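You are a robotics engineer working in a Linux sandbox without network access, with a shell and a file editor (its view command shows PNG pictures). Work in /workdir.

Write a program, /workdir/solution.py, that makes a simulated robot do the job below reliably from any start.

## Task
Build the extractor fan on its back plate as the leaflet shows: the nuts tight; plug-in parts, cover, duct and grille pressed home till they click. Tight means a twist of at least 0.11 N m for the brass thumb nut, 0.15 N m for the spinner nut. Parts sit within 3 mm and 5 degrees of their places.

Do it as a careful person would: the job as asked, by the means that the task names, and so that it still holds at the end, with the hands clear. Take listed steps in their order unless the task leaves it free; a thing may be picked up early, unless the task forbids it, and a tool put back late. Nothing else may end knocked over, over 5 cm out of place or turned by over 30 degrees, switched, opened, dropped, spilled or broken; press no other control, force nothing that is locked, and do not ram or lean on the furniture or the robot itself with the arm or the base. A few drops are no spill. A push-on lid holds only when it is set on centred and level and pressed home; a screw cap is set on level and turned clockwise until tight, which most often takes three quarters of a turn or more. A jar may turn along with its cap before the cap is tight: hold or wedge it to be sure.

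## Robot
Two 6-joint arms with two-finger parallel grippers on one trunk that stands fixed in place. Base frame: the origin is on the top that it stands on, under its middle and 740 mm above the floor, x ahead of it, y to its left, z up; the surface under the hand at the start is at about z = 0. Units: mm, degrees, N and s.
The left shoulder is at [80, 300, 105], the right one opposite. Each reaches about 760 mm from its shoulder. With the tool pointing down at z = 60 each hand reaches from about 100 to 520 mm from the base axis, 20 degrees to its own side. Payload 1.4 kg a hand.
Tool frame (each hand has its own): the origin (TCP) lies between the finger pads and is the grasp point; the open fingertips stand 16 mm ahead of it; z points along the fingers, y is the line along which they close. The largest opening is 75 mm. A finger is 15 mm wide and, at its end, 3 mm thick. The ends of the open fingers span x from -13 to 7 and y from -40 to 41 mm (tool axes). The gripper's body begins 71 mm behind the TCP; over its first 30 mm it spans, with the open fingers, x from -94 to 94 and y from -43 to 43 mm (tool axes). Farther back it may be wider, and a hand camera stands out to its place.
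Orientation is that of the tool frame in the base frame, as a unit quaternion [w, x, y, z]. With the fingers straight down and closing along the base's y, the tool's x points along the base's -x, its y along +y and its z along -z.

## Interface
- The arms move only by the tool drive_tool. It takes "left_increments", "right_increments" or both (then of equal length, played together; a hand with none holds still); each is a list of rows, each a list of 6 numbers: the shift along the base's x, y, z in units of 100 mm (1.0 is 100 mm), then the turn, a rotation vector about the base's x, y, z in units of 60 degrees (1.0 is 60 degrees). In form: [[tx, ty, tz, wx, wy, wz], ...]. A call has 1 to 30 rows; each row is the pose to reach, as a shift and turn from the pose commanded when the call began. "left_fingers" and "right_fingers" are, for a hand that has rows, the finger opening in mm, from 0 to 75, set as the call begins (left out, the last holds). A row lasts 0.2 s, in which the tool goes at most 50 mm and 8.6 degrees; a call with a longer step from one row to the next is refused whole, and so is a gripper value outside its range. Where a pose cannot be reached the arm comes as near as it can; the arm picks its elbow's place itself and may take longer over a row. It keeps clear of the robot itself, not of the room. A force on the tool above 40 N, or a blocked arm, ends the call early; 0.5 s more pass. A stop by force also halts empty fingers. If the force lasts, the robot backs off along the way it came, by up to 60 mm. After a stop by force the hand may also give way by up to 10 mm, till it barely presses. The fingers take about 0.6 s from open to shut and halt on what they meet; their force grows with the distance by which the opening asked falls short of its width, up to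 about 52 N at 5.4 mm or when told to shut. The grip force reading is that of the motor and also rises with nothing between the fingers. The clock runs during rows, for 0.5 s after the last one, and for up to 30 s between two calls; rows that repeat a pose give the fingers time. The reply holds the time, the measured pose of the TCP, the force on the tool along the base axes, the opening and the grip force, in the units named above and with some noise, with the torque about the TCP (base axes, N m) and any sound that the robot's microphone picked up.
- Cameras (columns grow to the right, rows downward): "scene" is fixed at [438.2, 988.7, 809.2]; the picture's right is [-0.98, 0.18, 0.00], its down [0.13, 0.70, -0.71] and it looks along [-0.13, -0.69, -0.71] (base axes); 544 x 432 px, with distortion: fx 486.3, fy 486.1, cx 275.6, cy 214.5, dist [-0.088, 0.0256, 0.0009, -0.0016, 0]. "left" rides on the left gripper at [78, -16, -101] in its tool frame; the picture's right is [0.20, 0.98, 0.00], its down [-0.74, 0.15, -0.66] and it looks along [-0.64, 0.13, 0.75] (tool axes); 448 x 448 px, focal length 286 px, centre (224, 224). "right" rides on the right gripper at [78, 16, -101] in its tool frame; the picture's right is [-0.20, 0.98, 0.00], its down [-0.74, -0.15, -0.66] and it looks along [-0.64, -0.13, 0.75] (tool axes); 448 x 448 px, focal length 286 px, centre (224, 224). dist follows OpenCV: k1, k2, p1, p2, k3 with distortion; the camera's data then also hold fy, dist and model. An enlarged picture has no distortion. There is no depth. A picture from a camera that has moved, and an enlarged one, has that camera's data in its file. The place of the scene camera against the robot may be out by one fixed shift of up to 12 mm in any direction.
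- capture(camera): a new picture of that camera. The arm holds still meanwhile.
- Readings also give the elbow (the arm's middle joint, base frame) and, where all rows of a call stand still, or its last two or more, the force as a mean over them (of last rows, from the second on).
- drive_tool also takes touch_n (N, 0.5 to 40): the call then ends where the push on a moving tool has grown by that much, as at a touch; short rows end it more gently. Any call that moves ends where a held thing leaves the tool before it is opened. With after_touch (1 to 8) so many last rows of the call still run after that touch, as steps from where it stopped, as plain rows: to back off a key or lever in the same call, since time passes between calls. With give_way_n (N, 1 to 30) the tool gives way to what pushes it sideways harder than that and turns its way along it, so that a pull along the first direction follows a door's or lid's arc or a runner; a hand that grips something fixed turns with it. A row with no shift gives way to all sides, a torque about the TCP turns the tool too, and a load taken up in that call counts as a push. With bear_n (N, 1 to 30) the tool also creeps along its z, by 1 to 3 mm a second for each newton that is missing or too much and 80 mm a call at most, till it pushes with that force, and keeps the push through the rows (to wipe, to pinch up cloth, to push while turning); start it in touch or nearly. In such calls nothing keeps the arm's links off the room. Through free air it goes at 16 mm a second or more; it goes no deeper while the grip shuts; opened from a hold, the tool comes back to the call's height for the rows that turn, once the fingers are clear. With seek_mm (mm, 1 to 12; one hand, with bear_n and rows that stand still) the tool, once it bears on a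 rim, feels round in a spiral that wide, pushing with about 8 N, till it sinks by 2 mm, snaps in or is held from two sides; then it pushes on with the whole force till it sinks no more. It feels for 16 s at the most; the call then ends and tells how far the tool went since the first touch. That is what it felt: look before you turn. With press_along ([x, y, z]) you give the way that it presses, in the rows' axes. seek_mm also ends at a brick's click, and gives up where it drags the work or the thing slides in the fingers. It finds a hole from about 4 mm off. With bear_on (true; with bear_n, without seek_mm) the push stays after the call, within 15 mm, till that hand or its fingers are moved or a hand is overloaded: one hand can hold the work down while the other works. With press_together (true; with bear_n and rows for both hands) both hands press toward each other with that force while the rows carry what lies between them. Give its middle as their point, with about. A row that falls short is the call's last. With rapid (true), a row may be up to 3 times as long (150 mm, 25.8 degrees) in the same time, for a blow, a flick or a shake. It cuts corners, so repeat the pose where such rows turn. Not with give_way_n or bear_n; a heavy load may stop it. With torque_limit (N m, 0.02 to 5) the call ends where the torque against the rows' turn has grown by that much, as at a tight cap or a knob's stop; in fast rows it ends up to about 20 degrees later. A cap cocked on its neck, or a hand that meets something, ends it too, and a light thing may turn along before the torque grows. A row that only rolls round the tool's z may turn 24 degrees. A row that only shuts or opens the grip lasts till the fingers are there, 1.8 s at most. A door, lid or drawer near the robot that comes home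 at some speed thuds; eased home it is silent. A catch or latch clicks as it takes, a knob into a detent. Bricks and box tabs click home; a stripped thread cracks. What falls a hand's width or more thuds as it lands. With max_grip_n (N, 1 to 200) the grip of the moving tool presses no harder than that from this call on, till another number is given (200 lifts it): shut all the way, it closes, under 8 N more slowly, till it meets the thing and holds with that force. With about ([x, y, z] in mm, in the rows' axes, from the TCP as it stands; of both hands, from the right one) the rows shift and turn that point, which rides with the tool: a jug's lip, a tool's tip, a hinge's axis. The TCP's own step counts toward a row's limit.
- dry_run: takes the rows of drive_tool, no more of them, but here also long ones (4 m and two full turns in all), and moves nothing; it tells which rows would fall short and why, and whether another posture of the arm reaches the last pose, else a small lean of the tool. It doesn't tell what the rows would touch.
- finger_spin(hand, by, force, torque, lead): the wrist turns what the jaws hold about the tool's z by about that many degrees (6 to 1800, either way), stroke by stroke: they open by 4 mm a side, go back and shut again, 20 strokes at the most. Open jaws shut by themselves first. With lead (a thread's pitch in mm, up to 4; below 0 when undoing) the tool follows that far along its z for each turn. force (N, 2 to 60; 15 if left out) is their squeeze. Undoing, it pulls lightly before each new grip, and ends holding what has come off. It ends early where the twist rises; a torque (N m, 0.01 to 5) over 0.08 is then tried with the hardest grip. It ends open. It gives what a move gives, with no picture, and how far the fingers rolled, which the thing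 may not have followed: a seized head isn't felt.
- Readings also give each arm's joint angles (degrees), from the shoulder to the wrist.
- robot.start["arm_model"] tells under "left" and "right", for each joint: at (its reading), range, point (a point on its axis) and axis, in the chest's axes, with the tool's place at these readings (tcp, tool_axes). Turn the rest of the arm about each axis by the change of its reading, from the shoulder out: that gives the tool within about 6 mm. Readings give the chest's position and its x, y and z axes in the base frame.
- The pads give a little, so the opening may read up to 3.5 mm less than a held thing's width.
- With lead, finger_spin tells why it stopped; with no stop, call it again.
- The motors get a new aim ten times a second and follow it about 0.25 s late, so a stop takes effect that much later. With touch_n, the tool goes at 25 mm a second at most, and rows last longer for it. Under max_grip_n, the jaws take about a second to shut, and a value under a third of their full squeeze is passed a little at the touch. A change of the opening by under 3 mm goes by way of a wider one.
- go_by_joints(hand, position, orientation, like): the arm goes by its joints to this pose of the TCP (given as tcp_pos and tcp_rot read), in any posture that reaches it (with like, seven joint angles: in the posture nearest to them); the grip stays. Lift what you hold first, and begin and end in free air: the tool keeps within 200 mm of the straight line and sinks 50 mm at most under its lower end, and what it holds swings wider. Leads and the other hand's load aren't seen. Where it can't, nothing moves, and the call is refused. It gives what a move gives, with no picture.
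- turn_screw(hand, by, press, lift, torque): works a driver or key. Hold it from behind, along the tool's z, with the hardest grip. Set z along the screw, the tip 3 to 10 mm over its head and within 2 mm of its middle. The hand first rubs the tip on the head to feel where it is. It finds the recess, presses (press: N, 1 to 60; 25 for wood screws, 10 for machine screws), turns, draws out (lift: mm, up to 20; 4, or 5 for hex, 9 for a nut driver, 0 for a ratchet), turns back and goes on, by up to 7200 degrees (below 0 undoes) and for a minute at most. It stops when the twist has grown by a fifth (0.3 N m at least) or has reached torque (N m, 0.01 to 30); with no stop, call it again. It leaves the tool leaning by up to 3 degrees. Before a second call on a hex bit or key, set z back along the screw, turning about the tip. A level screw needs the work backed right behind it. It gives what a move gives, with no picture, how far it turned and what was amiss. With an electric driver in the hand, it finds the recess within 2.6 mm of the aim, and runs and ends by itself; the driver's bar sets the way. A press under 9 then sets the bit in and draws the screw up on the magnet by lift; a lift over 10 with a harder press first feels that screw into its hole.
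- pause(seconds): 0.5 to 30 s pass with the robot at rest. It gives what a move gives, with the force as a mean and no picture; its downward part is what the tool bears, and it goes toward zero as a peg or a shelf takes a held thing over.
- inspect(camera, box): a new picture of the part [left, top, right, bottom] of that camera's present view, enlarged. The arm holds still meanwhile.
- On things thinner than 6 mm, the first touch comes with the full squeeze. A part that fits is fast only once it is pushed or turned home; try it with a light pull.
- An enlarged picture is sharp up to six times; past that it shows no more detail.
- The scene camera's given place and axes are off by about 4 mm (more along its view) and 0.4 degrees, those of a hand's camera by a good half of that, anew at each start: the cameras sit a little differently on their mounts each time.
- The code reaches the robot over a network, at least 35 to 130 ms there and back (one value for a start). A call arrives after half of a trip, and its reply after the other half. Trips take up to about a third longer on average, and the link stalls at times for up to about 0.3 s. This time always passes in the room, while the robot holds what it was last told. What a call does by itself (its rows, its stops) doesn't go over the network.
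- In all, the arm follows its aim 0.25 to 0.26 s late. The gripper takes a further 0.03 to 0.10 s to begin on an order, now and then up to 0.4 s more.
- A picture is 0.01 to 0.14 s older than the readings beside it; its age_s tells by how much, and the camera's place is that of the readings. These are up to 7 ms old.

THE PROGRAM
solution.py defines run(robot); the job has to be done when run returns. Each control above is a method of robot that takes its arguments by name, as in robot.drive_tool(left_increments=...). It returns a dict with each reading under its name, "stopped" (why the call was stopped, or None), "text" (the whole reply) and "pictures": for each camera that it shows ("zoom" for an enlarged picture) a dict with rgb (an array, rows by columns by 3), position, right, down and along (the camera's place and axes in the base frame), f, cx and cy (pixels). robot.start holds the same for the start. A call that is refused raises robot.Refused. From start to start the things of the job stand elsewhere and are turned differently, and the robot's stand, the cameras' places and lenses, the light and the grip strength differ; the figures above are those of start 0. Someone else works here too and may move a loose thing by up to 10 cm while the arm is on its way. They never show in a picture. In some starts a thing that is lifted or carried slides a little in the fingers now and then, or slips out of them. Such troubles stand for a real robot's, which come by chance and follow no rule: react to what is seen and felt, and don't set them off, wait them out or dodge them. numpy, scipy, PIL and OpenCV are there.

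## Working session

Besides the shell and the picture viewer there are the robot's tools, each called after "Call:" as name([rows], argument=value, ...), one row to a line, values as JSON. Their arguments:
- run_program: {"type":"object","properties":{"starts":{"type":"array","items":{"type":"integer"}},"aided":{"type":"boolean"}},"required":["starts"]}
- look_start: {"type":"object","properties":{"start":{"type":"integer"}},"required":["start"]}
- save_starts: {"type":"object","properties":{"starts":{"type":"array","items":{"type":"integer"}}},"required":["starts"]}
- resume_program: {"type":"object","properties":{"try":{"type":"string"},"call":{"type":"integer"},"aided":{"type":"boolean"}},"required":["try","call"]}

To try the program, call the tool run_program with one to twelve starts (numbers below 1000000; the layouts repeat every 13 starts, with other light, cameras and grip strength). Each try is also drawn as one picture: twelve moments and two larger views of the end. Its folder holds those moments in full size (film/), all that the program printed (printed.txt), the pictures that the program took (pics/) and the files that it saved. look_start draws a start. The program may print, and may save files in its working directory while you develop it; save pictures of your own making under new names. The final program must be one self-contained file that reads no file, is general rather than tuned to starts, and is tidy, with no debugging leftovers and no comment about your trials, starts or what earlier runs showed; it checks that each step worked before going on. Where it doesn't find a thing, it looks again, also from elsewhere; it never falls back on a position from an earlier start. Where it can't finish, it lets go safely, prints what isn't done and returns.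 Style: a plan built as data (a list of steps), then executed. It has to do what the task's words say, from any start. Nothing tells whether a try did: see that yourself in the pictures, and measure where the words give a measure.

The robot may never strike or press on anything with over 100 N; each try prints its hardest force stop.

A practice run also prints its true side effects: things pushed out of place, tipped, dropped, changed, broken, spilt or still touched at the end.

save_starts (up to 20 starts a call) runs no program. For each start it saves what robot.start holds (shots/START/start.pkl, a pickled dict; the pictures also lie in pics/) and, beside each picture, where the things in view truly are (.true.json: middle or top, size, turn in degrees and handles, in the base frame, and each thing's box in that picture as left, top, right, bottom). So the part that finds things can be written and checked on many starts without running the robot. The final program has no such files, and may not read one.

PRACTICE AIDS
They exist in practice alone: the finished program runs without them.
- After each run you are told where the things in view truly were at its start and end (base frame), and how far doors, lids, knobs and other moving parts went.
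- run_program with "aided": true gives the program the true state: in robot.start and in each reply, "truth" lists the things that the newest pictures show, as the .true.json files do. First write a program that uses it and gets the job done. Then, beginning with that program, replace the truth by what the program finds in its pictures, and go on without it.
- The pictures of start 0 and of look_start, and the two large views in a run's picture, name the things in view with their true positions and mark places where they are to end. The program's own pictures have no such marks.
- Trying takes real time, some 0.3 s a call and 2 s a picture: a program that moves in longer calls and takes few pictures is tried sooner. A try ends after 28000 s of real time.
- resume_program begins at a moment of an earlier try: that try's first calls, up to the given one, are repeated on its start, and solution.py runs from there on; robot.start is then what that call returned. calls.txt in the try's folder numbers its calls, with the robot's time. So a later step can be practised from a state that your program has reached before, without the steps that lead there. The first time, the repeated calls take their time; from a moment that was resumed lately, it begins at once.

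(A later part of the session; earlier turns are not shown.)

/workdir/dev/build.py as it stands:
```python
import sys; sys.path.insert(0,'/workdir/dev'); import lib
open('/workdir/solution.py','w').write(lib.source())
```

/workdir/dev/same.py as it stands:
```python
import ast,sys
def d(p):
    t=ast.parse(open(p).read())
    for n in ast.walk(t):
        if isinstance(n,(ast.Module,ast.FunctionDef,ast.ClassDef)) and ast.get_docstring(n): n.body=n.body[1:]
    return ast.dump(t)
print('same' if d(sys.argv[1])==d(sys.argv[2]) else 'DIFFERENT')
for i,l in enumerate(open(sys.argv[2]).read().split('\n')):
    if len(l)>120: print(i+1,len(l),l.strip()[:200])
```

```bash
cd /workdir; python dev/build.py; python dev/same.py solution.py solution.py; python -m pyflakes solution.py 2>&1 | head; cp solution.py /tmp/cand.py; cp backup/solution_055.py solution.py; cat src/m_plan.py src/l_fitting.py
```

```text
same
1562 121 """Parts that may lie about the plate besides the other bodies; rests gives the turns that each kind may have."""
2547 123 for action in (self.empty_hands, self.empty_hands, lambda: self.park(self.worker), lambda: self.park(self.helper)):
python3.13: No module named pyflakes


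# ---------------------------------------------------------------------------------------------- the job

PLAN = [
    *(Step("grommet", stud + DECK * Z, 35, 25, "laid") for stud in STUDS),
    Step("motor", (0, 0, DECK + 2), 33, 15, "laid"),
    *(Step("thumb nut", stud + (DECK + 13) * Z, 24, 12, "screwed", rest=6, pitch=1.0, twist=0.11) for stud in STUDS),
    Step("damp sensor", (SOCKET_X, -40, DECK), 18, 6.3, "pressed", tilt=15),
    Step("timer", (SOCKET_X, 0, DECK), 18, 6.3, "pressed", tilt=15),
    Step("capacitor", (SOCKET_X, 40, DECK), 18, 6.3, "pressed", tilt=15),
    Step("cover", (SOCKET_X, 0, DECK), 42, 4.6, "pressed", rubs=3, tilt=15),
    Step("impeller", (0, 0, DECK + 38), 51, 42, "laid", onto="motor"),
    Step("spinner nut", (0, 0, DECK + 68), 21, 12, "screwed", onto="motor", rest=7.5, pitch=1.25, twist=0.15),
    Step("duct", (0, 0, DECK), 96, 6, "pressed"),
    Step("grille", (0, 0, DECK + 84.2), 45, 7.8, "let go and pressed", rest=3.5, push=0),
]


def run(robot):
    fitter, left_to_do = Fitter(robot), list(PLAN)
    try:
        fitter.draw_in()
        fitter.persist(fitter.survey)
        while left_to_do:
            fitter.persist(fitter.install, left_to_do[0])
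            print("Fitted:", left_to_do.pop(0).name)
        fitter.persist(fitter.secure)
    except (Stuck, Trouble, robot.Refused) as trouble:
        print(f"Stopped: {trouble}. Not done: {', '.join(step.name for step in left_to_do)}.")
    fitter.withdraw()


# ---------------------------------------------------------------------------------------------- fitting

@dataclass(eq=False)
class Step:
    """One part to fit, with its foot at a place in the plate's frame.

    It comes straight down from `start` mm over its seat, meets its guide at `entry` mm, and slides down to `rest`
    mm with a push of some N. The guide belongs to the plate, or to the fitted part `onto`. As its finish it is
    "laid" there, "pressed" till it clicks, "let go and pressed" from above, or "screwed" down a thread of some
    pitch till it holds a twist (N m). A part with a close fit may need some `rubs` to find its guide. The hand
    leans by `tilt` degrees at the most.
    """
    name: str
    at: tuple
    start: float
    entry: float
    finish: str
    onto: str = None
    rest: float = 0.0
    push: float = 3.0
    rubs: int = 0
    tilt: float = 31.0
    pitch: float = 1.0
    twist: float = 0.0

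    @property
    def kind(self):
        return KINDS[self.name]

    @property
    def seat(self):
        return pose(self.at)


SCREW_TILT = -15  # A hand that leans so has its wrist over the nut, and turns it with the wrist alone.

WRIST_DRAG = 0.09  # N m that the wrist's own friction adds to a twist

LIGHT_PRESSES, HARD_PRESSES = (4, 8, 12), (17, 24)  # N

# Large parts that latch in one exact place. Once fitted they show where the plate is, much of which they hide.
LANDMARKS = ("cover", "duct")

# Where a part feels for its guide, along and across the camera's line of sight.
PROBES = ((0, 0), (0.8, 0), (-0.8, 0), (0, 0.8), (0, -0.8), (1.7, 0), (-1.7, 0))


def screw_yaw(T):
    """The turn about the vertical of a tool that leans as it does for screwing."""
    return yaw_of(T @ pose(R=turn(Y * SCREW_TILT) @ DOWN).T)


def lowest_tip(T):
    """The point of the shut fingers, in the tool's frame, that stands lowest."""
    return np.array(min(([x, 0, TIP] for x in (FINGER[0][1], 7)), key=lambda tip: T[2, :3] @ tip))


class Fitter(Handler):
    """Brings parts home on the plate. `work` is the plate's pose as the worker's hand sees it just now."""

    def __init__(self, robot):
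        super().__init__(robot)
        self.buttons = {}  # For each latched part that lies open: the tool's pose, on the plate, that presses it.

    @property
    def catches(self):
        """How many more catches hold than did as this attempt at a step began."""
        return self.worker.catches + self.helper.catches

    def stroke_range(self, step):
        """The longest range of yaw, from its counter-clockwise end, through which the hand can turn a nut."""
        grip = next(grip for grip in grips_of(step.kind) if grip.tilt == SCREW_TILT)
        space, yaws = self.space(self.worker, grip.width + 9, loaded=False), np.arange(0, 360, 4)
        turns = [[self.plate @ step.seat @ standing(0, 0, yaw - screw_yaw(grip.T), height) @ grip.T
                  for height in (0, step.rest)] for yaw in yaws]
        free = [way_cost(space, poses, 2.5) < np.inf for poses in turns]
        lengths = [next(n for n in range(len(yaws)) if not free[k - n]) for k in range(len(yaws))]
        if max(lengths) < 12:
            raise Trouble(f"there is no room to turn the {step.name}")
        first = yaws[np.argmax(lengths)]
        return first, first - 4 * (max(lengths) - 1)

    def seating(self, step):
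        """A function that gives, for a grip, the least cost of fitting the part with it, and the part's pose."""
        known = {}
        first, last = self.stroke_range(step) if step.finish == "screwed" else (0, 0)

        def cost_of(T, grip):
            key = (T[:3].round(1) + 0.0).tobytes()
            if key not in known:
                poses = [shifted(self.plate @ T, Z * h) for h in (0, step.entry, step.start)]
                known[key] = way_cost(self.space(self.worker, grip.width + 8, loaded=False),
                                      poses + [backed(poses[0], grip.back)], 1.5)
            return known[key]

        @lru_cache(None)
        def best(grip):
            seats = [step.seat @ standing(0, 0, yaw) for yaw in np.arange(0, 360, step.kind.period or 12)]
            if step.finish == "screwed":
                seats = [seat for seat in seats
                         if grip.tilt == SCREW_TILT and (first - screw_yaw(seat @ grip.T)) % 360 < first - last]
            if abs(grip.tilt) > step.tilt or grip.only_to_carry:
                seats = []
            return min(((cost_of(seat @ grip.T, grip), seat) for seat in seats), key=lambda option: option[0],
                       default=(np.inf, None))

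        return best

    def fetch(self, step):
        """Gets a part into the worker's hand, by way of a free spot if need be. Gives the pose that it is to have."""
        self.park(self.helper)
        seating = self.seating(step)

        def direct(part):
            return part.upright and self.choose_grip(self.worker, part, lambda grip: seating(grip)[0])

        def handy(part):
            return direct(part) or not part.upright and any(
                self.choose_grip(arm, part, lambda grip: 0.0 if grip.ends @ part.up < 0.5 else np.inf)
                for arm in self.arms)

        for _ in range(6):
            parts = self.find(step.kind) or self.uncover(step.kind)
            self.park(self.helper)
            for part in parts:
                grip = direct(part)
                if grip:
                    self.pick(self.worker, part, grip)
                    return seating(grip)[1]
            self.bring_near(min(parts, key=lambda part: min(norm(part.centre - arm.chain.base) for arm in self.arms)),
                            handy)
        raise Trouble(f"the {self.worker.name} hand cannot take the {step.name}")

    def sight(self, step, seat, doubt):
        """Fits the plate, whose place is in doubt by so many mm, to new pictures. Gives the pictures."""
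        arm = self.worker
        corners, entry = step.kind.model.corners, self.work @ seat @ pose(Z * step.entry)
        points = (carry(entry, corners * (1, 1, 0)),
                  carry(arm.tool @ arm.held.T if arm.held else self.work @ seat, corners))
        views = [arm.picture(), self.close_view(arm, np.vstack(points))]
        marks = [part for part in self.fitted if part.kind.name in LANDMARKS]
        bodies = [Body(PLATE, self.work)] + [part.body(self.work) for part in marks]
        others = self.hiding() + [part.body(self.work, True) for part in self.fitted if part not in marks]
        found = fit(views, arm.camera, bodies, others, entry, doubt * np.repeat([1, 0.2], 3),
                    [2 * doubt, 1.5, 1.2, 0.8])
        if found.match < 0.65:
            slid = slid_across(views[0], arm.camera, bodies[0], bodies[1:] + others, bodies[0].middle, 15)
            again = fit(views, arm.camera, bodies, others, entry, np.repeat([6, 1], 3), [7, 5, 3, 2, 1.2, 0.8],
                        twist_of(inverse(entry) @ slid @ entry))
            found = again if again.match > found.match + 0.03 else found
        if found.match < 0.5:
            raise Trouble("the back plate cannot be made out")
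        self.work = found.move @ self.work
        if arm.held:
            assembly = [Body(PLATE, self.work)] + [part.body(self.work) for part in self.fitted]
            if self.watch_held(arm, views[1], assembly) < POOR / 2:
                raise Trouble(f"the {step.name} cannot be made out in the fingers")
            if norm(turn_of(arm.hold.T @ arm.held.T)[:2]) > 15:
                raise Trouble(f"the {step.name} has swung between the fingers")
        return views

    def hiding(self):
        arm = self.worker
        return ([self.hand(arm)] + [part.body(unsure=True) for part in self.loose]
                + ([arm.held.body(arm.tool, True)] if arm.held else []))

    def fit_fitted(self, part, views, doubt):
        """Fits a part on the plate to some pictures. Gives its pose in the plate's frame, and the fit."""
        rest = [Body(PLATE, self.work)] + [other.body(self.work) for other in self.fitted if other is not part]
        found = fit(views, self.worker.camera, [part.body(self.work)], self.hiding() + rest, self.work @ part.T,
                    doubt, [2, 1.2, 0.8])
        return inverse(self.work) @ found.move @ self.work @ part.T, found

    def over(self, seat, height):
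        """The tool's pose at which the held part stands at a height over a seat; a round part may keep its turn."""
        held, seat = self.worker.held, self.work @ seat
        yaw = 0 if held.kind.period else yaw_of(inverse(seat) @ self.worker.tool @ held.T)
        return seat @ standing(0, 0, yaw, height) @ inverse(held.T)

    def height(self, seat):
        return (inverse(self.work @ seat) @ self.worker.tool @ self.worker.held.T)[2, 3]

    def bear(self, goal, force, point):
        """Takes the tool toward a pose while a point of it pushes down with a force."""
        arm = self.worker
        q = arm.chain.solve(goal, -1.0)
        if q is None:
            raise Trouble(f"the {arm.name} arm cannot reach")
        self.check_move(arm, arm.push(q, -force * Z, point, 4 + int(norm(gap(arm.tool, goal)[:3]) / 4)))

    def bear_down(self, seat, height, force):
        """Pushes the held part toward a height over its seat."""
        self.bear(self.over(seat, height), force, self.worker.held.T[:3, 3])

    def approach(self, step, seat):
        """Brings the held part close over its guide. Gives its seat, which follows the part that it goes onto."""
        arm, self.work = self.worker, self.plate
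        self.travel(arm, arm.chain.solve(shifted(self.plate @ seat, Z * step.start) @ inverse(arm.held.T), 0.5))
        views = self.sight(step, seat, 2.0)
        for guide in (part for part in self.fitted if part.kind.name == step.onto):
            T, found = self.fit_fitted(guide, views, [0.7, 0.7, 0.1, 0.1, 0.1, 1.0])
            if found.match > 0.5 and found.count > 60:
                guide.T = T
            seat = shifted(seat, (guide.T[:3, 3] - seat[:3, 3]) * (1, 1, 0))
        if step.start > step.entry + 20:
            self.slide(arm, self.over(seat, step.entry + 14), 10.0)
            self.sight(step, seat, 1.5)
        return seat

    def rub(self, step, seat):
        """Rubs the held part lightly round on the mouth of its guide; an edge that hangs beside it is drawn in."""
        arm, place = self.worker, self.work @ seat
        rim = carry(inverse(place) @ arm.tool @ arm.held.T, step.kind.model.corners * (1, 1, 0))
        low = rim[rim[:, 2].argmin()]
        shove = 3.0 * (low[2] < step.entry - 1.5) * place[:3, :3] @ unit((rim.mean(0) - low) * (1, 1, 0))
        path = []
        for angle in np.linspace(0, 540, 30):
            share = min(angle / 180, (540 - angle) / 60, 1)
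            aside = standing(*3.5 * share * heading(angle)[:2], 4 * np.sin(np.radians(angle / 0.3)))
            q = arm.chain.solve(self.over(seat @ aside, 0), -1.0)
            if q is not None:
                path.append(q + arm.strain(share * shove - 3.5 * Z, arm.held.T[:3, 3], q))
        if len(path) > 1:
            lead = FRICTION * (1, 0, 1, 1, 1, 1) * np.clip(np.gradient(path, axis=0) / 0.02, -1, 1)
            self.check_move(arm, arm.drive(path + lead))

    def press_in(self, step, seat):
        """Presses or rubs the held part into its guide. Gives whether it has clicked, or has at least gone in."""
        for rubbing in range(step.rubs + 1):
            if rubbing:
                self.rub(step, seat)
            for force in LIGHT_PRESSES[:0 if rubbing else 2 if step.rubs else 3]:
                if self.catches < 1:
                    self.bear_down(seat, 0, force)
            if self.catches > 0:
                return True
            self.worker.relax()
            self.sight(step, seat, 0.8)
            if self.height(seat) < step.entry / 2 - 0.5:
                return True
        return False

    def sink(self, step, seat):
        """Pushes the held part down from the mouth of its guide. Gives whether it went as far as it should."""
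        if step.finish == "pressed":
            return self.press_in(step, seat)
        for height in sorted({max(step.entry - 8, step.rest), step.rest}, reverse=True):
            self.bear_down(seat, height, step.push)
            if self.height(seat) > height + 1 + step.entry / 5:
                return False
        return True

    def insert(self, step, seat):
        """Sets the held part into its guide and pushes it down; where it stands on the rim, it tries a little aside."""
        arm = self.worker
        sight = unit(carry(inverse(self.work), arm.camera[:3, 3]) * (1, 1, 0) - seat[:3, 3] * (1, 1, 0))
        for along, across in PROBES:
            aim = shifted(seat, along * sight + across * np.cross(Z, sight))
            self.slide(arm, self.over(aim, step.entry + 5), 8.0)
            for _ in range(2):
                self.sight(step, seat, 0.8)
                shoulder = arm.trim(self.over(aim, step.entry), arm.held.T[:3, 3], 0.25, above=4.0)
            if norm((inverse(self.work @ aim) @ arm.tool @ arm.held.T)[:2, 3]) > 3:
                continue
            arm.lower(shoulder + 1.3 * (step.push > 0))
            if self.sink(step, seat):
                return
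            arm.relax()
        raise Trouble(f"the {step.name} does not go in")

    def screw(self, step, seat):
        """Turns the held nut down by long strokes with a light grip, and tightens it by short, firm ones."""
        arm, grip, axis = self.worker, self.worker.hold, self.work @ pose(seat[:3, 3])
        opening, (first, last) = grip.width + 9, self.stroke_range(step)
        arm.held = None

        def yaw():
            return first + 30 - (first + 30 - screw_yaw(inverse(axis) @ arm.tool)) % 360

        def stroke(end, spin, fingers, wait=4, **options):
            """Turns the hand about the nut. Gives how far it turned clockwise, and the twist that it ended with."""
            start, height = yaw(), max(0, step.rest - step.pitch * turned / 360)
            path = [arm.chain.solve(axis @ standing(0, 0, angle - screw_yaw(grip.T), height) @ grip.T, -1.0)
                    for angle in np.linspace(start, end, int(abs(end - start) / 4) + 2)]
            if any(q is None for q in path):
                self.let_go(arm, opening)
                raise Trouble(f"the hand cannot turn the {step.name}")
            path = [q + arm.strain(-1.5 * Z * (fingers == 0), np.zeros(3), q) for q in path]
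            rows = arm.rows_along(path, 50, spin)
            if arm.drive(path[:1] * wait + rows + rows[-1:] * 2, fingers, **options):
                arm.grip(opening)
                arm.anchor()
            return start - yaw(), arm.reply[f"{arm.name}_moment"][2] - WRIST_DRAG

        turned, due, misses, twists = 0, 360 * step.rest / step.pitch - 15, 0, []
        while turned < 720 * step.rest / step.pitch and misses < 3:
            if turned < due - 10:
                by, twist = stroke(max(last, yaw() - due + turned), 7.4, 0, max_grip_n=3800 * step.twist / grip.width)
                due, twists = turned if twist > 0.7 * step.twist else due, []
            else:
                by, twist = stroke(yaw() - (5 if twists and twists[-1] > step.twist else 10), 3, 0,
                                   0 if twists else 6, max_grip_n=200)
                twists.append(twist)
            turned += by
            held = abs(arm.opening - grip.width) < 5
            if held and twists and (twist > 2 * step.twist or len(twists) > 4 and min(twists[-5:]) > 1.3 * step.twist):
                return
            if len(twists) > 7 and max(twists[-4:]) < 0.6 * step.twist:
                due = turned + 180
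            if not held:
                due, misses = turned, misses + 1
            if not held or yaw() < last + (10 if twists else 40):
                stroke(first, 11, opening, rapid=True)
                twists = []
        self.let_go(arm, opening)
        raise Trouble(f"the {step.name} does not get tight")

    def press_on(self, button, wanted):
        """Presses with the fingertips, harder till so many catches have taken."""
        arm, above, touching = self.worker, self.worker.tool, self.work @ button
        arm.grip(2)
        self.slide(arm, shifted(touching, 6 * Z), 6.0)
        for force in LIGHT_PRESSES + HARD_PRESSES:
            if force in LIGHT_PRESSES or self.catches < wanted:
                self.bear(touching, force, lowest_tip(touching))
        arm.relax()
        self.slide(arm, above, 8.0)

    def secure(self):
        """Presses the latched parts home again if a catch has been heard to let go."""
        for step, button in self.buttons.items():
            poses = [shifted(self.plate @ button, height * Z) for height in (25, 6)]
            if self.catches < 0 and way_cost(self.space(self.worker, 2), poses, 2.0) < np.inf:
                self.work = self.plate
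                self.travel(self.worker, self.worker.chain.solve(poses[0]), 2)
                self.sight(step, step.seat, 2.0)
                self.press_on(button, -1)
        if self.catches < 0:
            print("A catch has let go, and has not taken again.")
        self.worker.catches = self.helper.catches = 0

    def latch(self, step, seat, held, held_at):
        """Makes sure that a part that has just been let go has clicked home; else it is taken out again."""
        grip = inverse(self.work) @ held_at
        top = carry(grip, PINCH) * (1, 1, 0) + carry(seat, step.kind.model.high) * Z
        button = shifted(grip, top - carry(grip, lowest_tip(grip)))
        if self.catches < 1:
            self.press_on(button, 1)
        if self.catches < 1:
            self.take_back(held, held_at)
            if step.kind in self.fallen:
                self.fallen[step.kind] = -Z
            raise Trouble(f"the {step.name} does not click home")
        self.worker.catches -= 1
        self.fitted.append(Part(step.kind, seat))
        self.buttons = {other: T for other, T in self.buttons.items()
                        if step.kind.model.distance(carry(inverse(seat) @ T, lowest_tip(T))) > 3} | {step: button}

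    def take_back(self, held, held_at):
        """Grips a part again that has just been let go."""
        arm = self.worker
        arm.grip(arm.hold.width + 9)
        self.slide(arm, held_at, 8.0)
        arm.grip(0, 5)
        arm.held = held

    def confirm(self, step, part):
        """Looks, from elsewhere too if need be, whether a part that has been let go sits in its place."""
        arm, others = self.worker, None
        self.fitted.append(part)
        for _ in range(4):
            with suppress(Trouble):
                if others:
                    self.travel(arm, others.pop(len(others) // 2))
                T, found = self.fit_fitted(part, self.sight(step, part.T, 1.5), [1, 1, 1, 0.5, 0.5, 3])
                if found.count > 30 and found.match > POOR and norm(T[:3, 3] - part.T[:3, 3]) < 3:
                    return
            others = others or self.viewpoints(arm, part.body(self.work).middle)
        self.fitted.remove(part)
        self.unseen = np.maximum(self.unseen, 3 * around(self.plate[:3, 3], 150))
        raise Trouble(f"the {step.name} is not in its place")

    def install(self, step):
        """Carries out a step of the plan."""
        arm = self.worker
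        self.secure()
        seat = self.approach(step, self.fetch(step))
        self.insert(step, seat)
        held, held_at = arm.held, arm.tool
        if step.finish == "screwed":
            self.screw(step, seat)
        self.let_go(arm, arm.hold.width + 9)
        if step.finish.endswith("pressed"):
            self.latch(step, seat, held, held_at)
        else:
            yaw = yaw_of(inverse(self.work @ seat) @ held_at @ held.T)
            self.confirm(step, Part(step.kind, seat @ standing(0, 0, yaw)))

    def empty_hands(self):
        """Gets both hands clear, and puts down what they hold."""
        for arm in self.arms:
            self.back_off(arm)
            if arm.held:
                self.put_down(arm)

    def persist(self, action, *arguments):
        """Carries out an action; after a mishap it starts afresh."""
        for _ in range(12):
            try:
                self.empty_hands()
                return action(*arguments)
            except (Trouble, self.robot.Refused) as trouble:
                print(f"Trying again: {trouble}.")
        raise Stuck("there have been too many mishaps")

    def withdraw(self):
        """Puts down what is held, and takes the hands away from the work."""
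        for action in (self.empty_hands, self.empty_hands, lambda: self.park(self.worker), lambda: self.park(self.helper)):
            try:
                action()
            except (Trouble, self.robot.Refused) as trouble:
                print(trouble)
```

```bash
cd /workdir; cat src/k_handling.py; sed -n 120,420p src/j_survey.py
```

```text
# ---------------------------------------------------------------------------------------------- handling

# Ways in which a part may have slid or swung between the fingers.
SLIPS = np.array([[x, 0, z, 0, 0, 0] for x, z in ((0, 0), (0, 5), (0, -4), (5, 0), (-5, 0), (0, 10), (0, 15))]
                 + [[swing / 15, 0, 0, 0, swing, 0] for swing in (7, -7, 14, -14, 21, -21)])
PINCH = np.array([0, 0, TIP - 4])


def by_cost(options, *costs):
    """Yields options of finite cost, the cheapest first. Their costs add up, and are reckoned only as needed."""
    queue = [(0.0, k, 0) for k in range(len(options))]
    while queue:
        total, k, stage = heappop(queue)
        if stage == len(costs):
            yield options[k]
        elif (total := total + costs[stage](options[k])) < np.inf:
            heappush(queue, (total, k, stage + 1))


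def posture_cost(chain, q):
    """Grows as joints come near their limits, and as the hand comes near the foot of an arm."""
    hand = carry(chain.tool(q), [(-22, 0, -76), (-66, 0, -95)])
    feet = np.c_[np.full(2, 60), 300 * np.sign(hand[:, 1]), np.minimum(hand[:, 2], 92)]
    return np.maximum(0, 10 - room_of(q)).sum() + abs(q[5]) / 25 + 2 * max(0, 145 - norm(hand - feet).min())


def way_cost(space, poses, least):
    """The cost of passing through some poses of the tool; infinite if one is out of reach or has too little room."""
    joints = [space.arm.chain.solve(T, min(3.0, 2 * least)) for T in poses]
    if any(q is None for q in joints):
        return np.inf
    clear = np.inf
    for q in joints:
        clear = min(clear, space.measure(q)[0])
        if clear < least:
            return np.inf
    return max(posture_cost(space.arm.chain, q) for q in joints) + 40 / (clear + 1)


class Handler(Surveyor):
    """Picks parts up and puts them down."""

    def __init__(self, robot):
        super().__init__(robot)
        self.failed_grips = []

    def grip_cost(self, arm, part, grip, but=(), least=3.0):
        """The cost of a grip where the part stands: room, the camera's sight of it, and failures of like grips."""
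        poses = [grip.on(part.T, grip.back * share) for share in (0, 0.5, 1)]
        space = self.space(arm, grip.opening, [part, *but], False)
        cost = way_cost(space, poses, least)
        if cost == np.inf:
            return cost
        eye = carry(poses[-1], arm.chain.mount[:3, 3])
        sights = carry(part.T, part.kind.model.cloud[::5]) - eye
        hidden = (cast(space.bodies, eye, unit(sights))[0] < norm(sights) - 2).mean()
        alike = sum(hand is arm and norm(gap(T, poses[0])) < 25 for hand, T in self.failed_grips)
        return cost + 120 * hidden ** 2 + 20 * alike

    def choose_grip(self, arm, part, onward=lambda grip: 0.0, but=(), least=3.0):
        """The best grip on a loose part, or None; onward tells the cost of what is to follow with a grip."""
        def own_cost(grip):
            return grip.cost if arm.chain.solve(grip.on(part.T)) is not None and grip.fits else np.inf

        grips = by_cost(grips_of(part.kind, tuple(part.up.round(4) + 0.0)), own_cost, onward,
                        lambda grip: self.grip_cost(arm, part, grip, but, least))
        refusals = 0
        for grip in grips:
            before, at = (arm.chain.solve(grip.on(part.T, back)) for back in (grip.back, 0))
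            space = replace(self.space(arm, grip.opening, [part, *but]), load=Body(part.kind.model, inverse(grip.T)))
            away = space.route(before, PARKED)
            if away and arm.allows([*np.linspace(arm.q, PARKED, 12), *away[::-1], before, at]):
                return grip
            refusals += 1 if away else 8
            if refusals > 30:
                break
        return None

    def choose_hand(self, part, **terms):
        """The arm that grips a part best, and its grip."""
        options = [(arm, self.choose_grip(arm, part, **terms)) for arm in self.arms]
        return min((option for option in options if option[1]), key=lambda option: option[1].cost, default=(None, None))

    def fit_held(self, arm, view, others, prior, spans, slip=SLIPS[0]):
        """Fits the held part to a picture, as if it had slipped so. Gives its pose in the hand, and the match."""
        tool = arm.tool
        result = fit([view], arm.camera, [arm.held.body(tool)], [self.hand(arm)] + others, tool @ pose(PINCH),
                     prior, spans, slip)
        return inverse(tool) @ result.move @ tool @ arm.held.T, result.match

    def watch_held(self, arm, view, others):
        """Follows the held part if it has crept, slid or swung between the fingers. Gives how well it matches."""
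        self.check_hold(arm)
        held = arm.held
        match = self.fit_held(arm, view, others, [0.01] * 6, [0.8])[1]
        for share, gain, prior, spans, slips in ((0.7, 0.1, [0.2, 0.2, 0.2, 0.2, 0.5, 0.2], [1.5, 1, 0.6], SLIPS[:1]),
                                                 (0.6, 0.25, [1, 0.5, 3, 0.5, 5, 0.5], [4, 2.5, 1.5, 1, 0.6], SLIPS)):
            if match < share * held.merit:
                T, better = max((self.fit_held(arm, view, others, prior, spans, slip) for slip in slips),
                                key=lambda fit: fit[1])
                if better > match + gain:
                    held.T, match = T, better
        return match

    def held_view(self, arm):
        corners = arm.held.kind.model.corners
        return self.close_view(arm, carry(arm.tool @ arm.held.T, np.vstack([corners - 5, corners + 5])))

    def doubt(self, part, spread):
        """Takes note that a loose part may be anywhere within about so many mm."""
        part.merit, self.unseen = LIKELY, np.maximum(self.unseen, 3 * around(part.T[:3, 3], spread))

    def reach_for(self, arm, part, grip):
        """Brings the open hand before a loose part and measures it from there. Gives its pose."""
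        name, planned = part.kind.name, grip.on(part.T)
        self.travel(arm, arm.chain.solve(grip.on(part.T, grip.back), 1.0), grip.opening)
        T, rise, result = self.measure_loose(arm, part, 14)
        there = result.merit(1.3) > POOR
        if there:
            part.T, part.merit = T, 1.0
        elif result.count > 20:
            self.doubt(part, 70)
        self.notice(self.look(arm))
        if not there or part not in self.loose:
            self.failed_grips.append((arm, planned))
            raise Trouble(f"the {name} is not where it was")
        part.merit = 0.7
        if norm(gap(planned, grip.on(part.T))) > 20 or self.grip_cost(arm, part, grip, least=0.5) == np.inf:
            raise Trouble(f"the {name} needs another grip")
        return shifted(T, Z * rise)

    def pick(self, arm, part, grip):
        """Grips a loose part and lifts it clear; one that cannot be made out in the fingers is set back."""
        T = self.reach_for(arm, part, grip)
        self.slide(arm, shifted(grip.on(T), Z * 3))
        shoulder = arm.trim(grip.on(T), PINCH, 0.6, lean=0.7, turn_within=1.0, above=2.0)
        if norm((carry(arm.tool, PINCH) - carry(grip.on(T), PINCH))[:2]) > 4:
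            self.failed_grips.append((arm, grip.on(part.T)))
            raise Trouble(f"the fingers do not get to the {part.kind.name}")
        arm.lower(shoulder)
        arm.grip(grip.width + 3, 2)
        arm.grip(0, 4, max_grip_n=200)
        arm.hold, arm.taken_from, taken_at = grip, part, arm.tool
        if max(1.2, grip.width - 5) < arm.opening < grip.width + 3:
            arm.held = Part(part.kind, inverse(taken_at) @ T @ grip.askew, 0.8)
            arm.held.T[1, 3] = inverse(grip.T)[1, 3]
            self.loose.remove(part)
            self.slide(arm, backed(taken_at, grip.back))
            view, others = self.held_view(arm), self.scenery(unsure=True)
            arm.held.T = self.fit_held(arm, view, others, [3, 1.5, 2, 0.7, 1.5, 1.5],
                                       [4, 2.5, 2, 1.5, 1, 1, 0.6, 0.6])[0]
            arm.held.merit = self.watch_held(arm, view, others)
            if arm.held.merit > POOR:
                return
            self.slide(arm, taken_at, 6.0)
            self.loose.append(part)
        self.failed_grips.append((arm, grip.on(part.T)))
        self.doubt(part, 50)
        self.let_go(arm, grip.opening)
        raise Trouble(f"the fingers have no good hold on the {part.kind.name}")

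    def let_go(self, arm, opening):
        """Opens the fingers and draws them back."""
        arm.relax()
        arm.held = None
        arm.grip(max(arm.opening, arm.hold.width) + 1, 3)
        arm.grip(opening, 2)
        self.slide(arm, backed(arm.tool, arm.hold.back))

    def free_spots(self, arm, kind):
        """Places for a part on the table, those first that are roomy and handy for this arm and the worker."""
        radius, height = kind.model.high[1:]
        things, merits, spots, side = self.scenery(), {}, [], self.worker.chain.side
        for x, y in product(range(100, 601, 20), side * np.arange(-300, 561, 20)):
            points = np.array([[x, y, 4.0], [x, y, 20.0]])
            reaches = norm(points[0] - [self.worker.chain.base, arm.chain.base])
            if reaches.max() < 640 and self.table.distance(points[0] - 50 * Z) < -20:
                room = distance_to(things, points, radius, 70 + height / 3)
                awkward = np.maximum(0, abs(reaches - 320) - 70) @ (0.4, 0.2) + abs(y - 100 * side) / 30
                if room > 15:
                    merits[x, y] = room - awkward - 50 * (room < 15 + height / 4)
        for x, y in sorted(merits, key=merits.get, reverse=True):
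            if all(norm(spot - (x, y)) > 35 for spot in spots):
                spots.append(np.array([x, y]))
        return spots

    def landing(self, arm, T):
        """The tool's poses before and as it stands the held part at T."""
        return [backed(T @ inverse(arm.held.T), back) for back in (arm.hold.back, 0)]

    def choose_spot(self, arm, suits):
        """The pose in which to let the held part go: where it suits, else where the worker gets it, else anywhere."""
        kind, grip, before = arm.held.kind, arm.hold, arm.taken_from
        space = replace(self.space(arm, grip.opening, loaded=False), floor=-np.inf)
        spots, R = self.free_spots(arm, kind)[:80] + [before.centre], levelled(before.T[:3, :3], grip.lands)
        for R, test, least in ((R, suits, 8.0), (R, partial(self.choose_grip, self.worker), 3.0), (R, bool, 3.0),
                               (before.T[:3, :3], bool, 3.0)):
            for spot in spots:
                places = [kind.resting(turn(Z * yaw) @ R, spot) for yaw in range(0, 360, 15)]
                places = by_cost(places, lambda T: way_cost(space, self.landing(arm, T), least))
                for T in islice(places, 4 if R[2, 2] > 0.5 else None):
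                    above, at = map(arm.chain.solve, self.landing(arm, T))
                    if test(self.released(arm, T)) and self.way(arm, above, beyond=[at]):
                        return T
        raise Trouble(f"there is no free spot for the {kind.name}")

    def released(self, arm, T):
        """The held part as it comes to rest when it is let go at a pose."""
        up = max(arm.hold.ends, arm.taken_from.up, key=lambda up: up @ T[2, :3])
        return Part(arm.held.kind, arm.held.kind.settled(T, up), 0.7)

    def put_down(self, arm, suits=bool):
        """Sets the held part down on a free spot where it suits. Gives the part as it rests there."""
        held, grip = arm.held, arm.hold
        T = self.choose_spot(arm, suits)
        self.travel(arm, arm.chain.solve(self.landing(arm, T)[0]))
        self.watch_held(arm, self.held_view(arm), self.scenery(unsure=True))
        self.notice(self.look(arm))
        goal = self.landing(arm, T)[1]
        if way_cost(replace(self.space(arm, grip.opening), floor=-np.inf), [goal], 1.0) == np.inf:
            raise Trouble(f"the spot for the {held.kind.name} will not do")
        self.slide(arm, shifted(goal, Z * 3))
        arm.lower(arm.trim(shifted(goal, -2 * Z), held.T[:3, 3], 3.0, lean=1.0, turn_within=3.0, above=5.0))
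        self.check_hold(arm)
        part = self.released(arm, arm.tool @ held.T)
        self.loose.append(part)
        self.let_go(arm, grip.opening)
        return part

    def move(self, arm, part, grip, suits):
        """Takes a loose part to a free spot, if it can be to one where it suits. Gives the part as it rests there."""
        self.park(self.other(arm))
        self.pick(arm, part, grip)
        self.park(arm)
        moved = self.put_down(arm, suits)
        if part.kind in self.fallen:
            self.fallen[part.kind] = moved.T[:3, 2]
        self.park(self.helper)
        return moved

    def bring_near(self, part, suits, patience=2):
        """Moves a loose part to where it suits, by one hand or by both in turn; parts that are in the way go first."""
        self.park(self.worker)
        arm, grip = self.choose_hand(part)
        if grip is None and patience:
            arm, grip = self.choose_hand(part, but=self.loose, least=1.0)
            for other in [other for other in self.loose if grip and other is not part]:
                if self.grip_cost(arm, part, grip, [rest for rest in self.loose if rest is not other], 1.0) == np.inf:
                    self.bring_near(other, lambda moved: norm(moved.T[:2, 3] - part.T[:2, 3]) > 150, patience - 1)
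        if grip is None:
            arm, grip = self.choose_hand(part, least=1.0)
        if grip is None:
            self.doubt(part, 70)
            raise Trouble(f"no hand can grip the {part.kind.name}")
        part = self.move(arm, part, grip, suits)
        if arm is self.helper and part.upright and not suits(part) and (grip := self.choose_grip(self.worker, part)):
            self.move(self.worker, part, grip, suits)

    def uncover(self, kind):
        """Finds the loose parts of a kind after the largest part, which may hide one, has been moved."""
        for large in sorted(self.loose, key=lambda part: -part.kind.bulk)[:1]:
            self.unseen = np.maximum(self.unseen, 3 * around(large.centre, 100))
            self.bring_near(large, lambda moved: norm(moved.centre - large.centre) > 150)
        parts = self.find(kind)
        if not parts:
            raise Stuck(f"no {kind.name} is to be seen")
        return parts
                if not 0.3 < near.sum() / width ** 2 < (5 if kind.bulk < 40 else 20):
                    continue
                reach = max(width / 2, 10)
                tiles = np.unique((patch[near] - patch[near].min(0)) // int(3.5 * reach),
                                  axis=0, return_inverse=True)[1].ravel()
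                for tile, rest in product(np.flatnonzero(np.bincount(tiles) > 0.25 * width ** 2), rests[kind]):
                    part = self.trial(kind, rest, patch[near][tiles == tile].mean(0), evidence, reach, others)
                    if part:
                        yield part

    def leaflets(self):
        """Poses of the leaflet that the straight borders of the bare table suggest."""
< truncated lines 282-284 >
...APPROX_NONE)[0]:
            corners = cv2.approxPolyDP(contour, 2.5, True)[:, 0]
            for ends in zip(corners, np.roll(corners, -1, 0)):
                a, b = sorted(view.spot(camera, np.array(ends), 0),
                              key=lambda p: -np.arctan2(*(p - camera[:3, 3])[1::-1]))
                if norm(ends[0] - ends[1]) > 35 and 50 < norm(b - a) < 470 and view.holds(np.mean(ends, 0), 5):
                    for corner, x in ((a, -210), (b, 210)):
                        yield standing(*corner[:2], np.degrees(np.arctan2(*(b - a)[1::-1]))) @ standing(-x, 96.5)

    def printed(self, others, leaflets):
        """For each pose of the leaflet, how much of the picture shows print on its face, less what shows none."""
        blue = tone(self.view.smooth[..., 2])
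        busy = cv2.blur(abs(blue - cv2.blur(blue, (7, 7))), (15, 15)) > 0.03
        evidence = np.where(self.view.hues["table"], -2, np.where(busy, 1, -0.5)) * self.unexplained(others)
        local = np.array([carry(inverse(self.camera) @ T, LEAFLET_FACE) for T in leaflets])
        pixels, facing = self.view.project(local), unit(np.cross(local[:, 1] - local[:, 0], local[:, -1] - local[:, 0]))
        size = np.maximum(0, (local * facing[:, None]).sum(-1)) * 300 ** 2 / norm(local) ** 3
        return (self.view.sample(pixels, evidence.astype(np.float32)) * size
                * self.view.holds(pixels) * (local[..., 2] > 20)).mean(1)


def gaze(chain, target, yaw, pitch, lean, distance):
    """Joint angles at which the camera sees a target from a distance, in the part of its picture above the fingers."""
    out = target - chain.base
    R = turn(Z * np.degrees(np.arctan2(out[1], out[0]))) @ turn(-Y * pitch) @ turn(X * lean) @ turn(Z * yaw) @ DOWN
    return chain.solve(pose(target - R @ carry(chain.mount, distance * unit(np.array([0, -0.45, 1.0]))), R), 4.0)


@lru_cache(None)
def lookouts(name):
    """Postures from which an arm can look over the table, and how well each one shows each cell."""
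    chain, postures, shown = Chain(name, FLAW_MEAN), [], []
    for azimuth, r, z, tilt, yaw in product(range(-75, 91, 15), (200, 270, 350, 430, 510), (160, 240),
                                            (0, 15, 30, 45), (-100, -50, 0, 50, 100)):
        azimuth *= -chain.side
        q = chain.solve(pose(chain.base + r * heading(azimuth) + z * Z,
                             turn(Z * azimuth) @ turn(-Y * tilt) @ turn(Z * yaw) @ DOWN), 5.0)
        if q is not None:
            postures.append(q)
            shown.append(clearness(chain.camera(q)))
    return np.array(postures), np.array(shown)


def clearness(camera):
    """How well a hand's camera shows each cell of the table: near, from above, and clear of the fingers."""
    local = carry(inverse(camera), CELLS)
    u, v = (local[:, :2] / np.maximum(local[:, 2:], 1)).T
    steep = (camera[2, 3] - CELLS[:, 2]) / norm(local)
    return ((abs(u) < 0.7) & (v > -0.7) & (v < 0.75 * abs(u) - 0.1) & (v < 0.35)) * np.clip(
        np.minimum((640 - norm(local)) / 340, (steep - 0.35) / 0.3), 0, 1)


class Surveyor(Bench):
    """Finds the things on the table, and the flaws of the arms."""

    def __init__(self, robot):
        super().__init__(robot)
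        self.looks = []

    def outlook(self, arm, q, opening):
        other = self.other(arm)
        return Look(arm, q, opening, np.vstack([arm_balls(other.chain, other.q), arm_balls(arm.chain, q)[11:]]))

    def look(self, arm):
        look = replace(self.outlook(arm, arm.q, arm.opening), view=arm.picture())
        self.looks.append(look)
        self.unseen = 0.03 + 0.97 * self.unseen * (1 - 0.85 * look.shows(self.scenery()))
        return look

    def interest(self):
        """How much each cell is worth a look: where a part may be, and most where one has been seen badly."""
        reach = np.min([norm(CELLS - arm.chain.base) for arm in self.arms], 0)
        chance = np.clip((780 - reach) / 100, 0, 1)
        if self.plate is not None:
            chance *= (0.1 + around(self.plate[:3, 3], 300)) * on_bench(CELLS, self.plate)
        taken = self.scenery(but=[part for part in self.loose if part.merit < SURE]) + self.walls()
        chance *= np.min([body.model.distance(carry(inverse(body.T), CELLS - 6 * Z)) for body in taken], 0) > 8
        return self.unseen * (chance + sum(150 * (1 - part.merit) ** 4 * around(part.T[:3, 3], 25)
                                           for part in self.loose))

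    def look_around(self, interest, arms):
        """Looks from the free posture that shows most of the cells of interest and has not been used lately."""
        options = []
        for arm in arms:
            postures, shown = lookouts(arm.name)
            ease = 1 / (1 + abs(postures - arm.q).max(1) / 300)
            for look in self.looks:
                ease *= (look.arm is not arm) | (abs(postures - look.q).max(1) > 20)
            space = self.space(arm)
            for k in islice((k for k in np.argsort(-ease * (shown @ interest))
                             if space.free(postures[k], 30, 100)), 25):
                options.append((ease[k] * self.outlook(arm, postures[k], 10).shows(self.scenery()) @ interest,
                                arm, postures[k]))
        for _, arm, q in sorted(options, key=lambda option: -option[0]):
            if self.way(arm, q):
                self.travel(arm, q, None if arm.held else 10)
                return self.look(arm)
        raise Trouble("there is no place to look from")

    def lacking(self, kind):
        """How many parts of a kind are neither fitted, nor held, nor seen well."""
        sure = ([part for part in self.loose if part.merit >= SURE] + self.fitted
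                + [arm.held for arm in self.arms if arm.held])
        return kind.count - sum(part.kind is kind for part in sure)

    def rests(self, kind):
        """The turns with which a part of a kind may rest on the table."""
        return [np.eye(3)] + [turn(fall) for fall in kind.falls if kind in self.fallen]

    def notice(self, look, least=LIKELY):
        """Brings the list of loose parts up to date with a look; a lacking part is listed if it has the least merit."""
        others = (self.fixtures() + self.assembly(True)
                  + [arm.held.body(arm.tool, True) for arm in self.arms if arm.held])
        unexplained = look.unexplained(others)
        for part in self.loose:
            bare = look.bare(part.body(), unexplained)
            if part.merit >= SURE > part.merit * (1 - bare) ** 2:
                self.unseen = np.maximum(self.unseen, 3 * around(part.T[:3, 3], 70))
            part.merit *= (1 - bare) ** 2
        kinds = [kind for kind in KINDS.values() if sum(part.kind is kind for part in self.fitted) < kind.count]
        self.sift(list(look.parts({kind: self.rests(kind) for kind in kinds}, others, self.plate)), look)
        others += [part.body(unsure=True) for part in self.loose if part.merit >= SURE]
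        lacking = {kind: self.rests(kind) for kind in kinds if self.lacking(kind) > 0}
        self.sift(list(look.parts(lacking, others, self.plate)), look, least)

    def sift(self, found, look, least=LIKELY):
        """Keeps those of the known and the newly found parts that no better one clashes with."""
        old, self.loose, eye = self.loose, [], look.camera[:3, 3]
        for part in sorted(old + found, key=lambda part: -part.merit):
            body, better = part.body(), [other.body() for other in self.loose]
            twins = [other for other in self.loose
                     if other.kind is part.kind and norm(other.centre - part.centre) < part.kind.bulk / 2]
            if part.merit < least or twins or distance_to(better, carry(body.T, body.model.cloud)) < 0:
                continue
            if part in old or part.merit > 0.7 or cast(better, eye, unit(body.middle - eye)[None])[2][0] < 0:
                self.loose.append(part)

    def measure_loose(self, arm, part, span):
        """Fits a loose part to a close picture, in all the ways that it may rest.

        Gives its pose on the table, how much higher than that it is seen, and the fit.
        """
        kind, camera = part.kind, arm.camera
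        view = self.close_view(arm, np.vstack([carry(part.T, kind.model.corners) + span * d for d in (X, -X, Y, -Y)]))
        others = [self.hand(arm)] + self.scenery(but=[part], unsure=True)
        best, least, pixel = None, -np.inf, view.project(carry(inverse(camera), part.centre))
        rests = [part.T[:3, :3]] + [rest for rest in self.rests(kind)
                                    if kind in self.fallen and rest[2] @ part.up < 0.99]
        for R in (R for rest in rests for R in kind.turns(rest, 6)):
            height = Part(kind, kind.resting(R, Z)).centre[2]
            body = Body(kind.model, kind.resting(R, view.spot(camera, pixel, height)))
            body = body.moved(slid_across(view, camera, body, others, body.middle, span))
            spin = 6 if kind.period or abs(R[2, 2]) < 0.5 else 0.01
            result = fit([view], camera, [body], others, pose(body.middle), [5, 5, 3, 0.3, 0.3, spin], [3, 2, 1.2, 0.8])
            seen = Part(kind, result.move @ body.T)
            merit = result.merit(3) - ((seen.centre[2] - height) / 11) ** 2
            if merit > least:
                best = kind.facing(kind.settled(seen.T, R[2]), part.T[:3, 2]), seen.centre[2] - height, result
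                least = merit + 0.02
        return best

    def look_closer(self, look):
        """Takes enlarged pictures of the doubtful parts that the newest look shows."""
        for part in self.loose:
            if (part.merit < SURE and self.lacking(part.kind) > 0
                    and look.sees(part.body().middle, self.scenery(but=[part]))):
                T, _, found = self.measure_loose(look.arm, part, 12)
                if found.merit(2.4) > POOR:
                    part.T, part.merit = T, max(found.match, SURE)
                else:
                    part.merit *= 0.8
        self.sift([], look)

    def search(self, wanted, tries, least=LIKELY):
        """Looks around, so many times at the most, for as long as something is wanted."""
        for _ in range(tries):
            if not wanted():
                break
            look = self.look_around(self.interest(), self.arms)
            self.notice(look, least)
            self.look_closer(look)

    def find(self, kind):
        """The loose parts of a kind, the one that was seen best first."""
        def found():
            return sorted((part for part in self.loose if part.kind is kind and part.merit >= SURE),
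                          key=lambda part: -part.merit)

        self.search(lambda: not found(), 4)
        if not found():
            self.fallen.setdefault(kind, Z)
        self.search(lambda: not found(), 30, FAINT)
        for part in found():
            part.T = kind.facing(part.T, self.fallen.get(kind, Z))
        return found()

    def find_leaflet(self):
        """Puts the leaflet where all looks so far agree with it best, if they show enough of it."""
        self.leaflet = None
        leaflets = [T for look in self.looks for T in look.leaflets() if 450 < T[0, 3] < 950]
        if leaflets:
            merits = sum(look.printed(self.scenery(unsure=True), leaflets) for look in self.looks)
            if merits.max() > 0.3:
                self.leaflet = leaflets[merits.argmax()]

    def sight_plate(self, look):
        """Adds a picture to those that gauge its arm, if it shows the plate."""
        found = acquire_plate(look.view, look.camera, look.arm.chain.mount, look.opening, self.gauge.plate)
        if found:
            self.gauge.sightings.append(Sighting(look.arm, look.q, found[0], found[1].spread, found[1].match))
            self.gauge.solve()
            self.plate = self.gauge.plate

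    def viewpoints(self, arm, target):
        """Free postures from which an arm's camera looks down at a point, and the arm's weight takes up its play."""
        space = self.space(arm)
        ways = product((0, -35, 35, -70, 70, -100, 100), (0, 15, 30, 45), (0, -20, 20), (220, 280, 340))
        return [q for q in (gaze(arm.chain, target, *way) for way in ways)
                if space.free(q, 30, 60) and q[1] > -42 and unit(arm.chain.camera(q)[:3, 3] - target)[2] > 0.55]

    def calibrate(self, arm, wanted):
        """Looks at the plate from postures that differ as much as they can."""
        options = self.viewpoints(arm, carry(self.plate, (25, 0, DECK)))
        for _ in range(wanted + 5):
            taken = [s.q for s in self.gauge.sightings if s.arm is arm]
            if len(taken) >= wanted or not options:
                break
            novelty = [min(norm((q - old) * (1, 1, 1, 1, 1.5, 0.5)) for old in taken or [arm.q]) for q in options]
            q = options.pop(np.argmax(novelty))
            if self.way(arm, q):
                self.travel(arm, q)
                self.sight_plate(self.look(arm))

    def draw_in(self):
        """Lifts the hands from where they start, and parks them."""
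        for arm in self.arms:
            arm.anchor()
            arm.follow([self.space(arm).raised(arm.q, 140, 300), PARKED], fingers=10)

    def known_table(self):
        """The part of the table that lies between the things on it."""
        points = [body.T[:3, 3] for body in self.scenery(but=[part for part in self.loose if part.merit < SURE])]
        points += list(carry(self.plate, PLATE.solids[0].corners))
        return Hull([(x, y, z) for x, y, _ in points for z in (-100, 0)], TABLE, step=99)

    def survey(self):
        """Finds the plate, the leaflet and the parts, keeping out of the room that has not been seen yet."""
        for _ in range(25):
            if self.plate is None:
                self.sight_plate(self.look_around(self.interest() * (0.2 + around(400 * X, 200)), self.arms))
        if self.plate is None:
            raise Stuck("the back plate is not to be seen")
        self.worker, self.helper = sorted(self.arms, key=lambda arm: norm(self.plate[:3, 3] - arm.chain.base))
        for arm in self.arms:
            self.park(self.other(arm))
            self.calibrate(arm, 3)
        for _ in range(8):
            self.find_leaflet()
            if self.leaflet is not None:
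                break
            self.look_around(self.interest() * (CELLS[:, 0] > 450), self.arms)
        self.unknown = [LOW_AIR]
        for arm, views in ((self.helper, 5), (self.worker, 6)):
            self.park(self.other(arm))
            self.calibrate(arm, views)
        self.find_leaflet()
        for look in self.looks:
            self.notice(look)
        self.unseen = np.prod([1 - 0.85 * look.shows(self.scenery()) for look in self.looks], 0)
        self.looks = deque(self.looks, 12)
        self.search(lambda: any(self.lacking(kind) > 0 for kind in KINDS.values()), 20)
        self.unknown, self.table = [], self.known_table()
```

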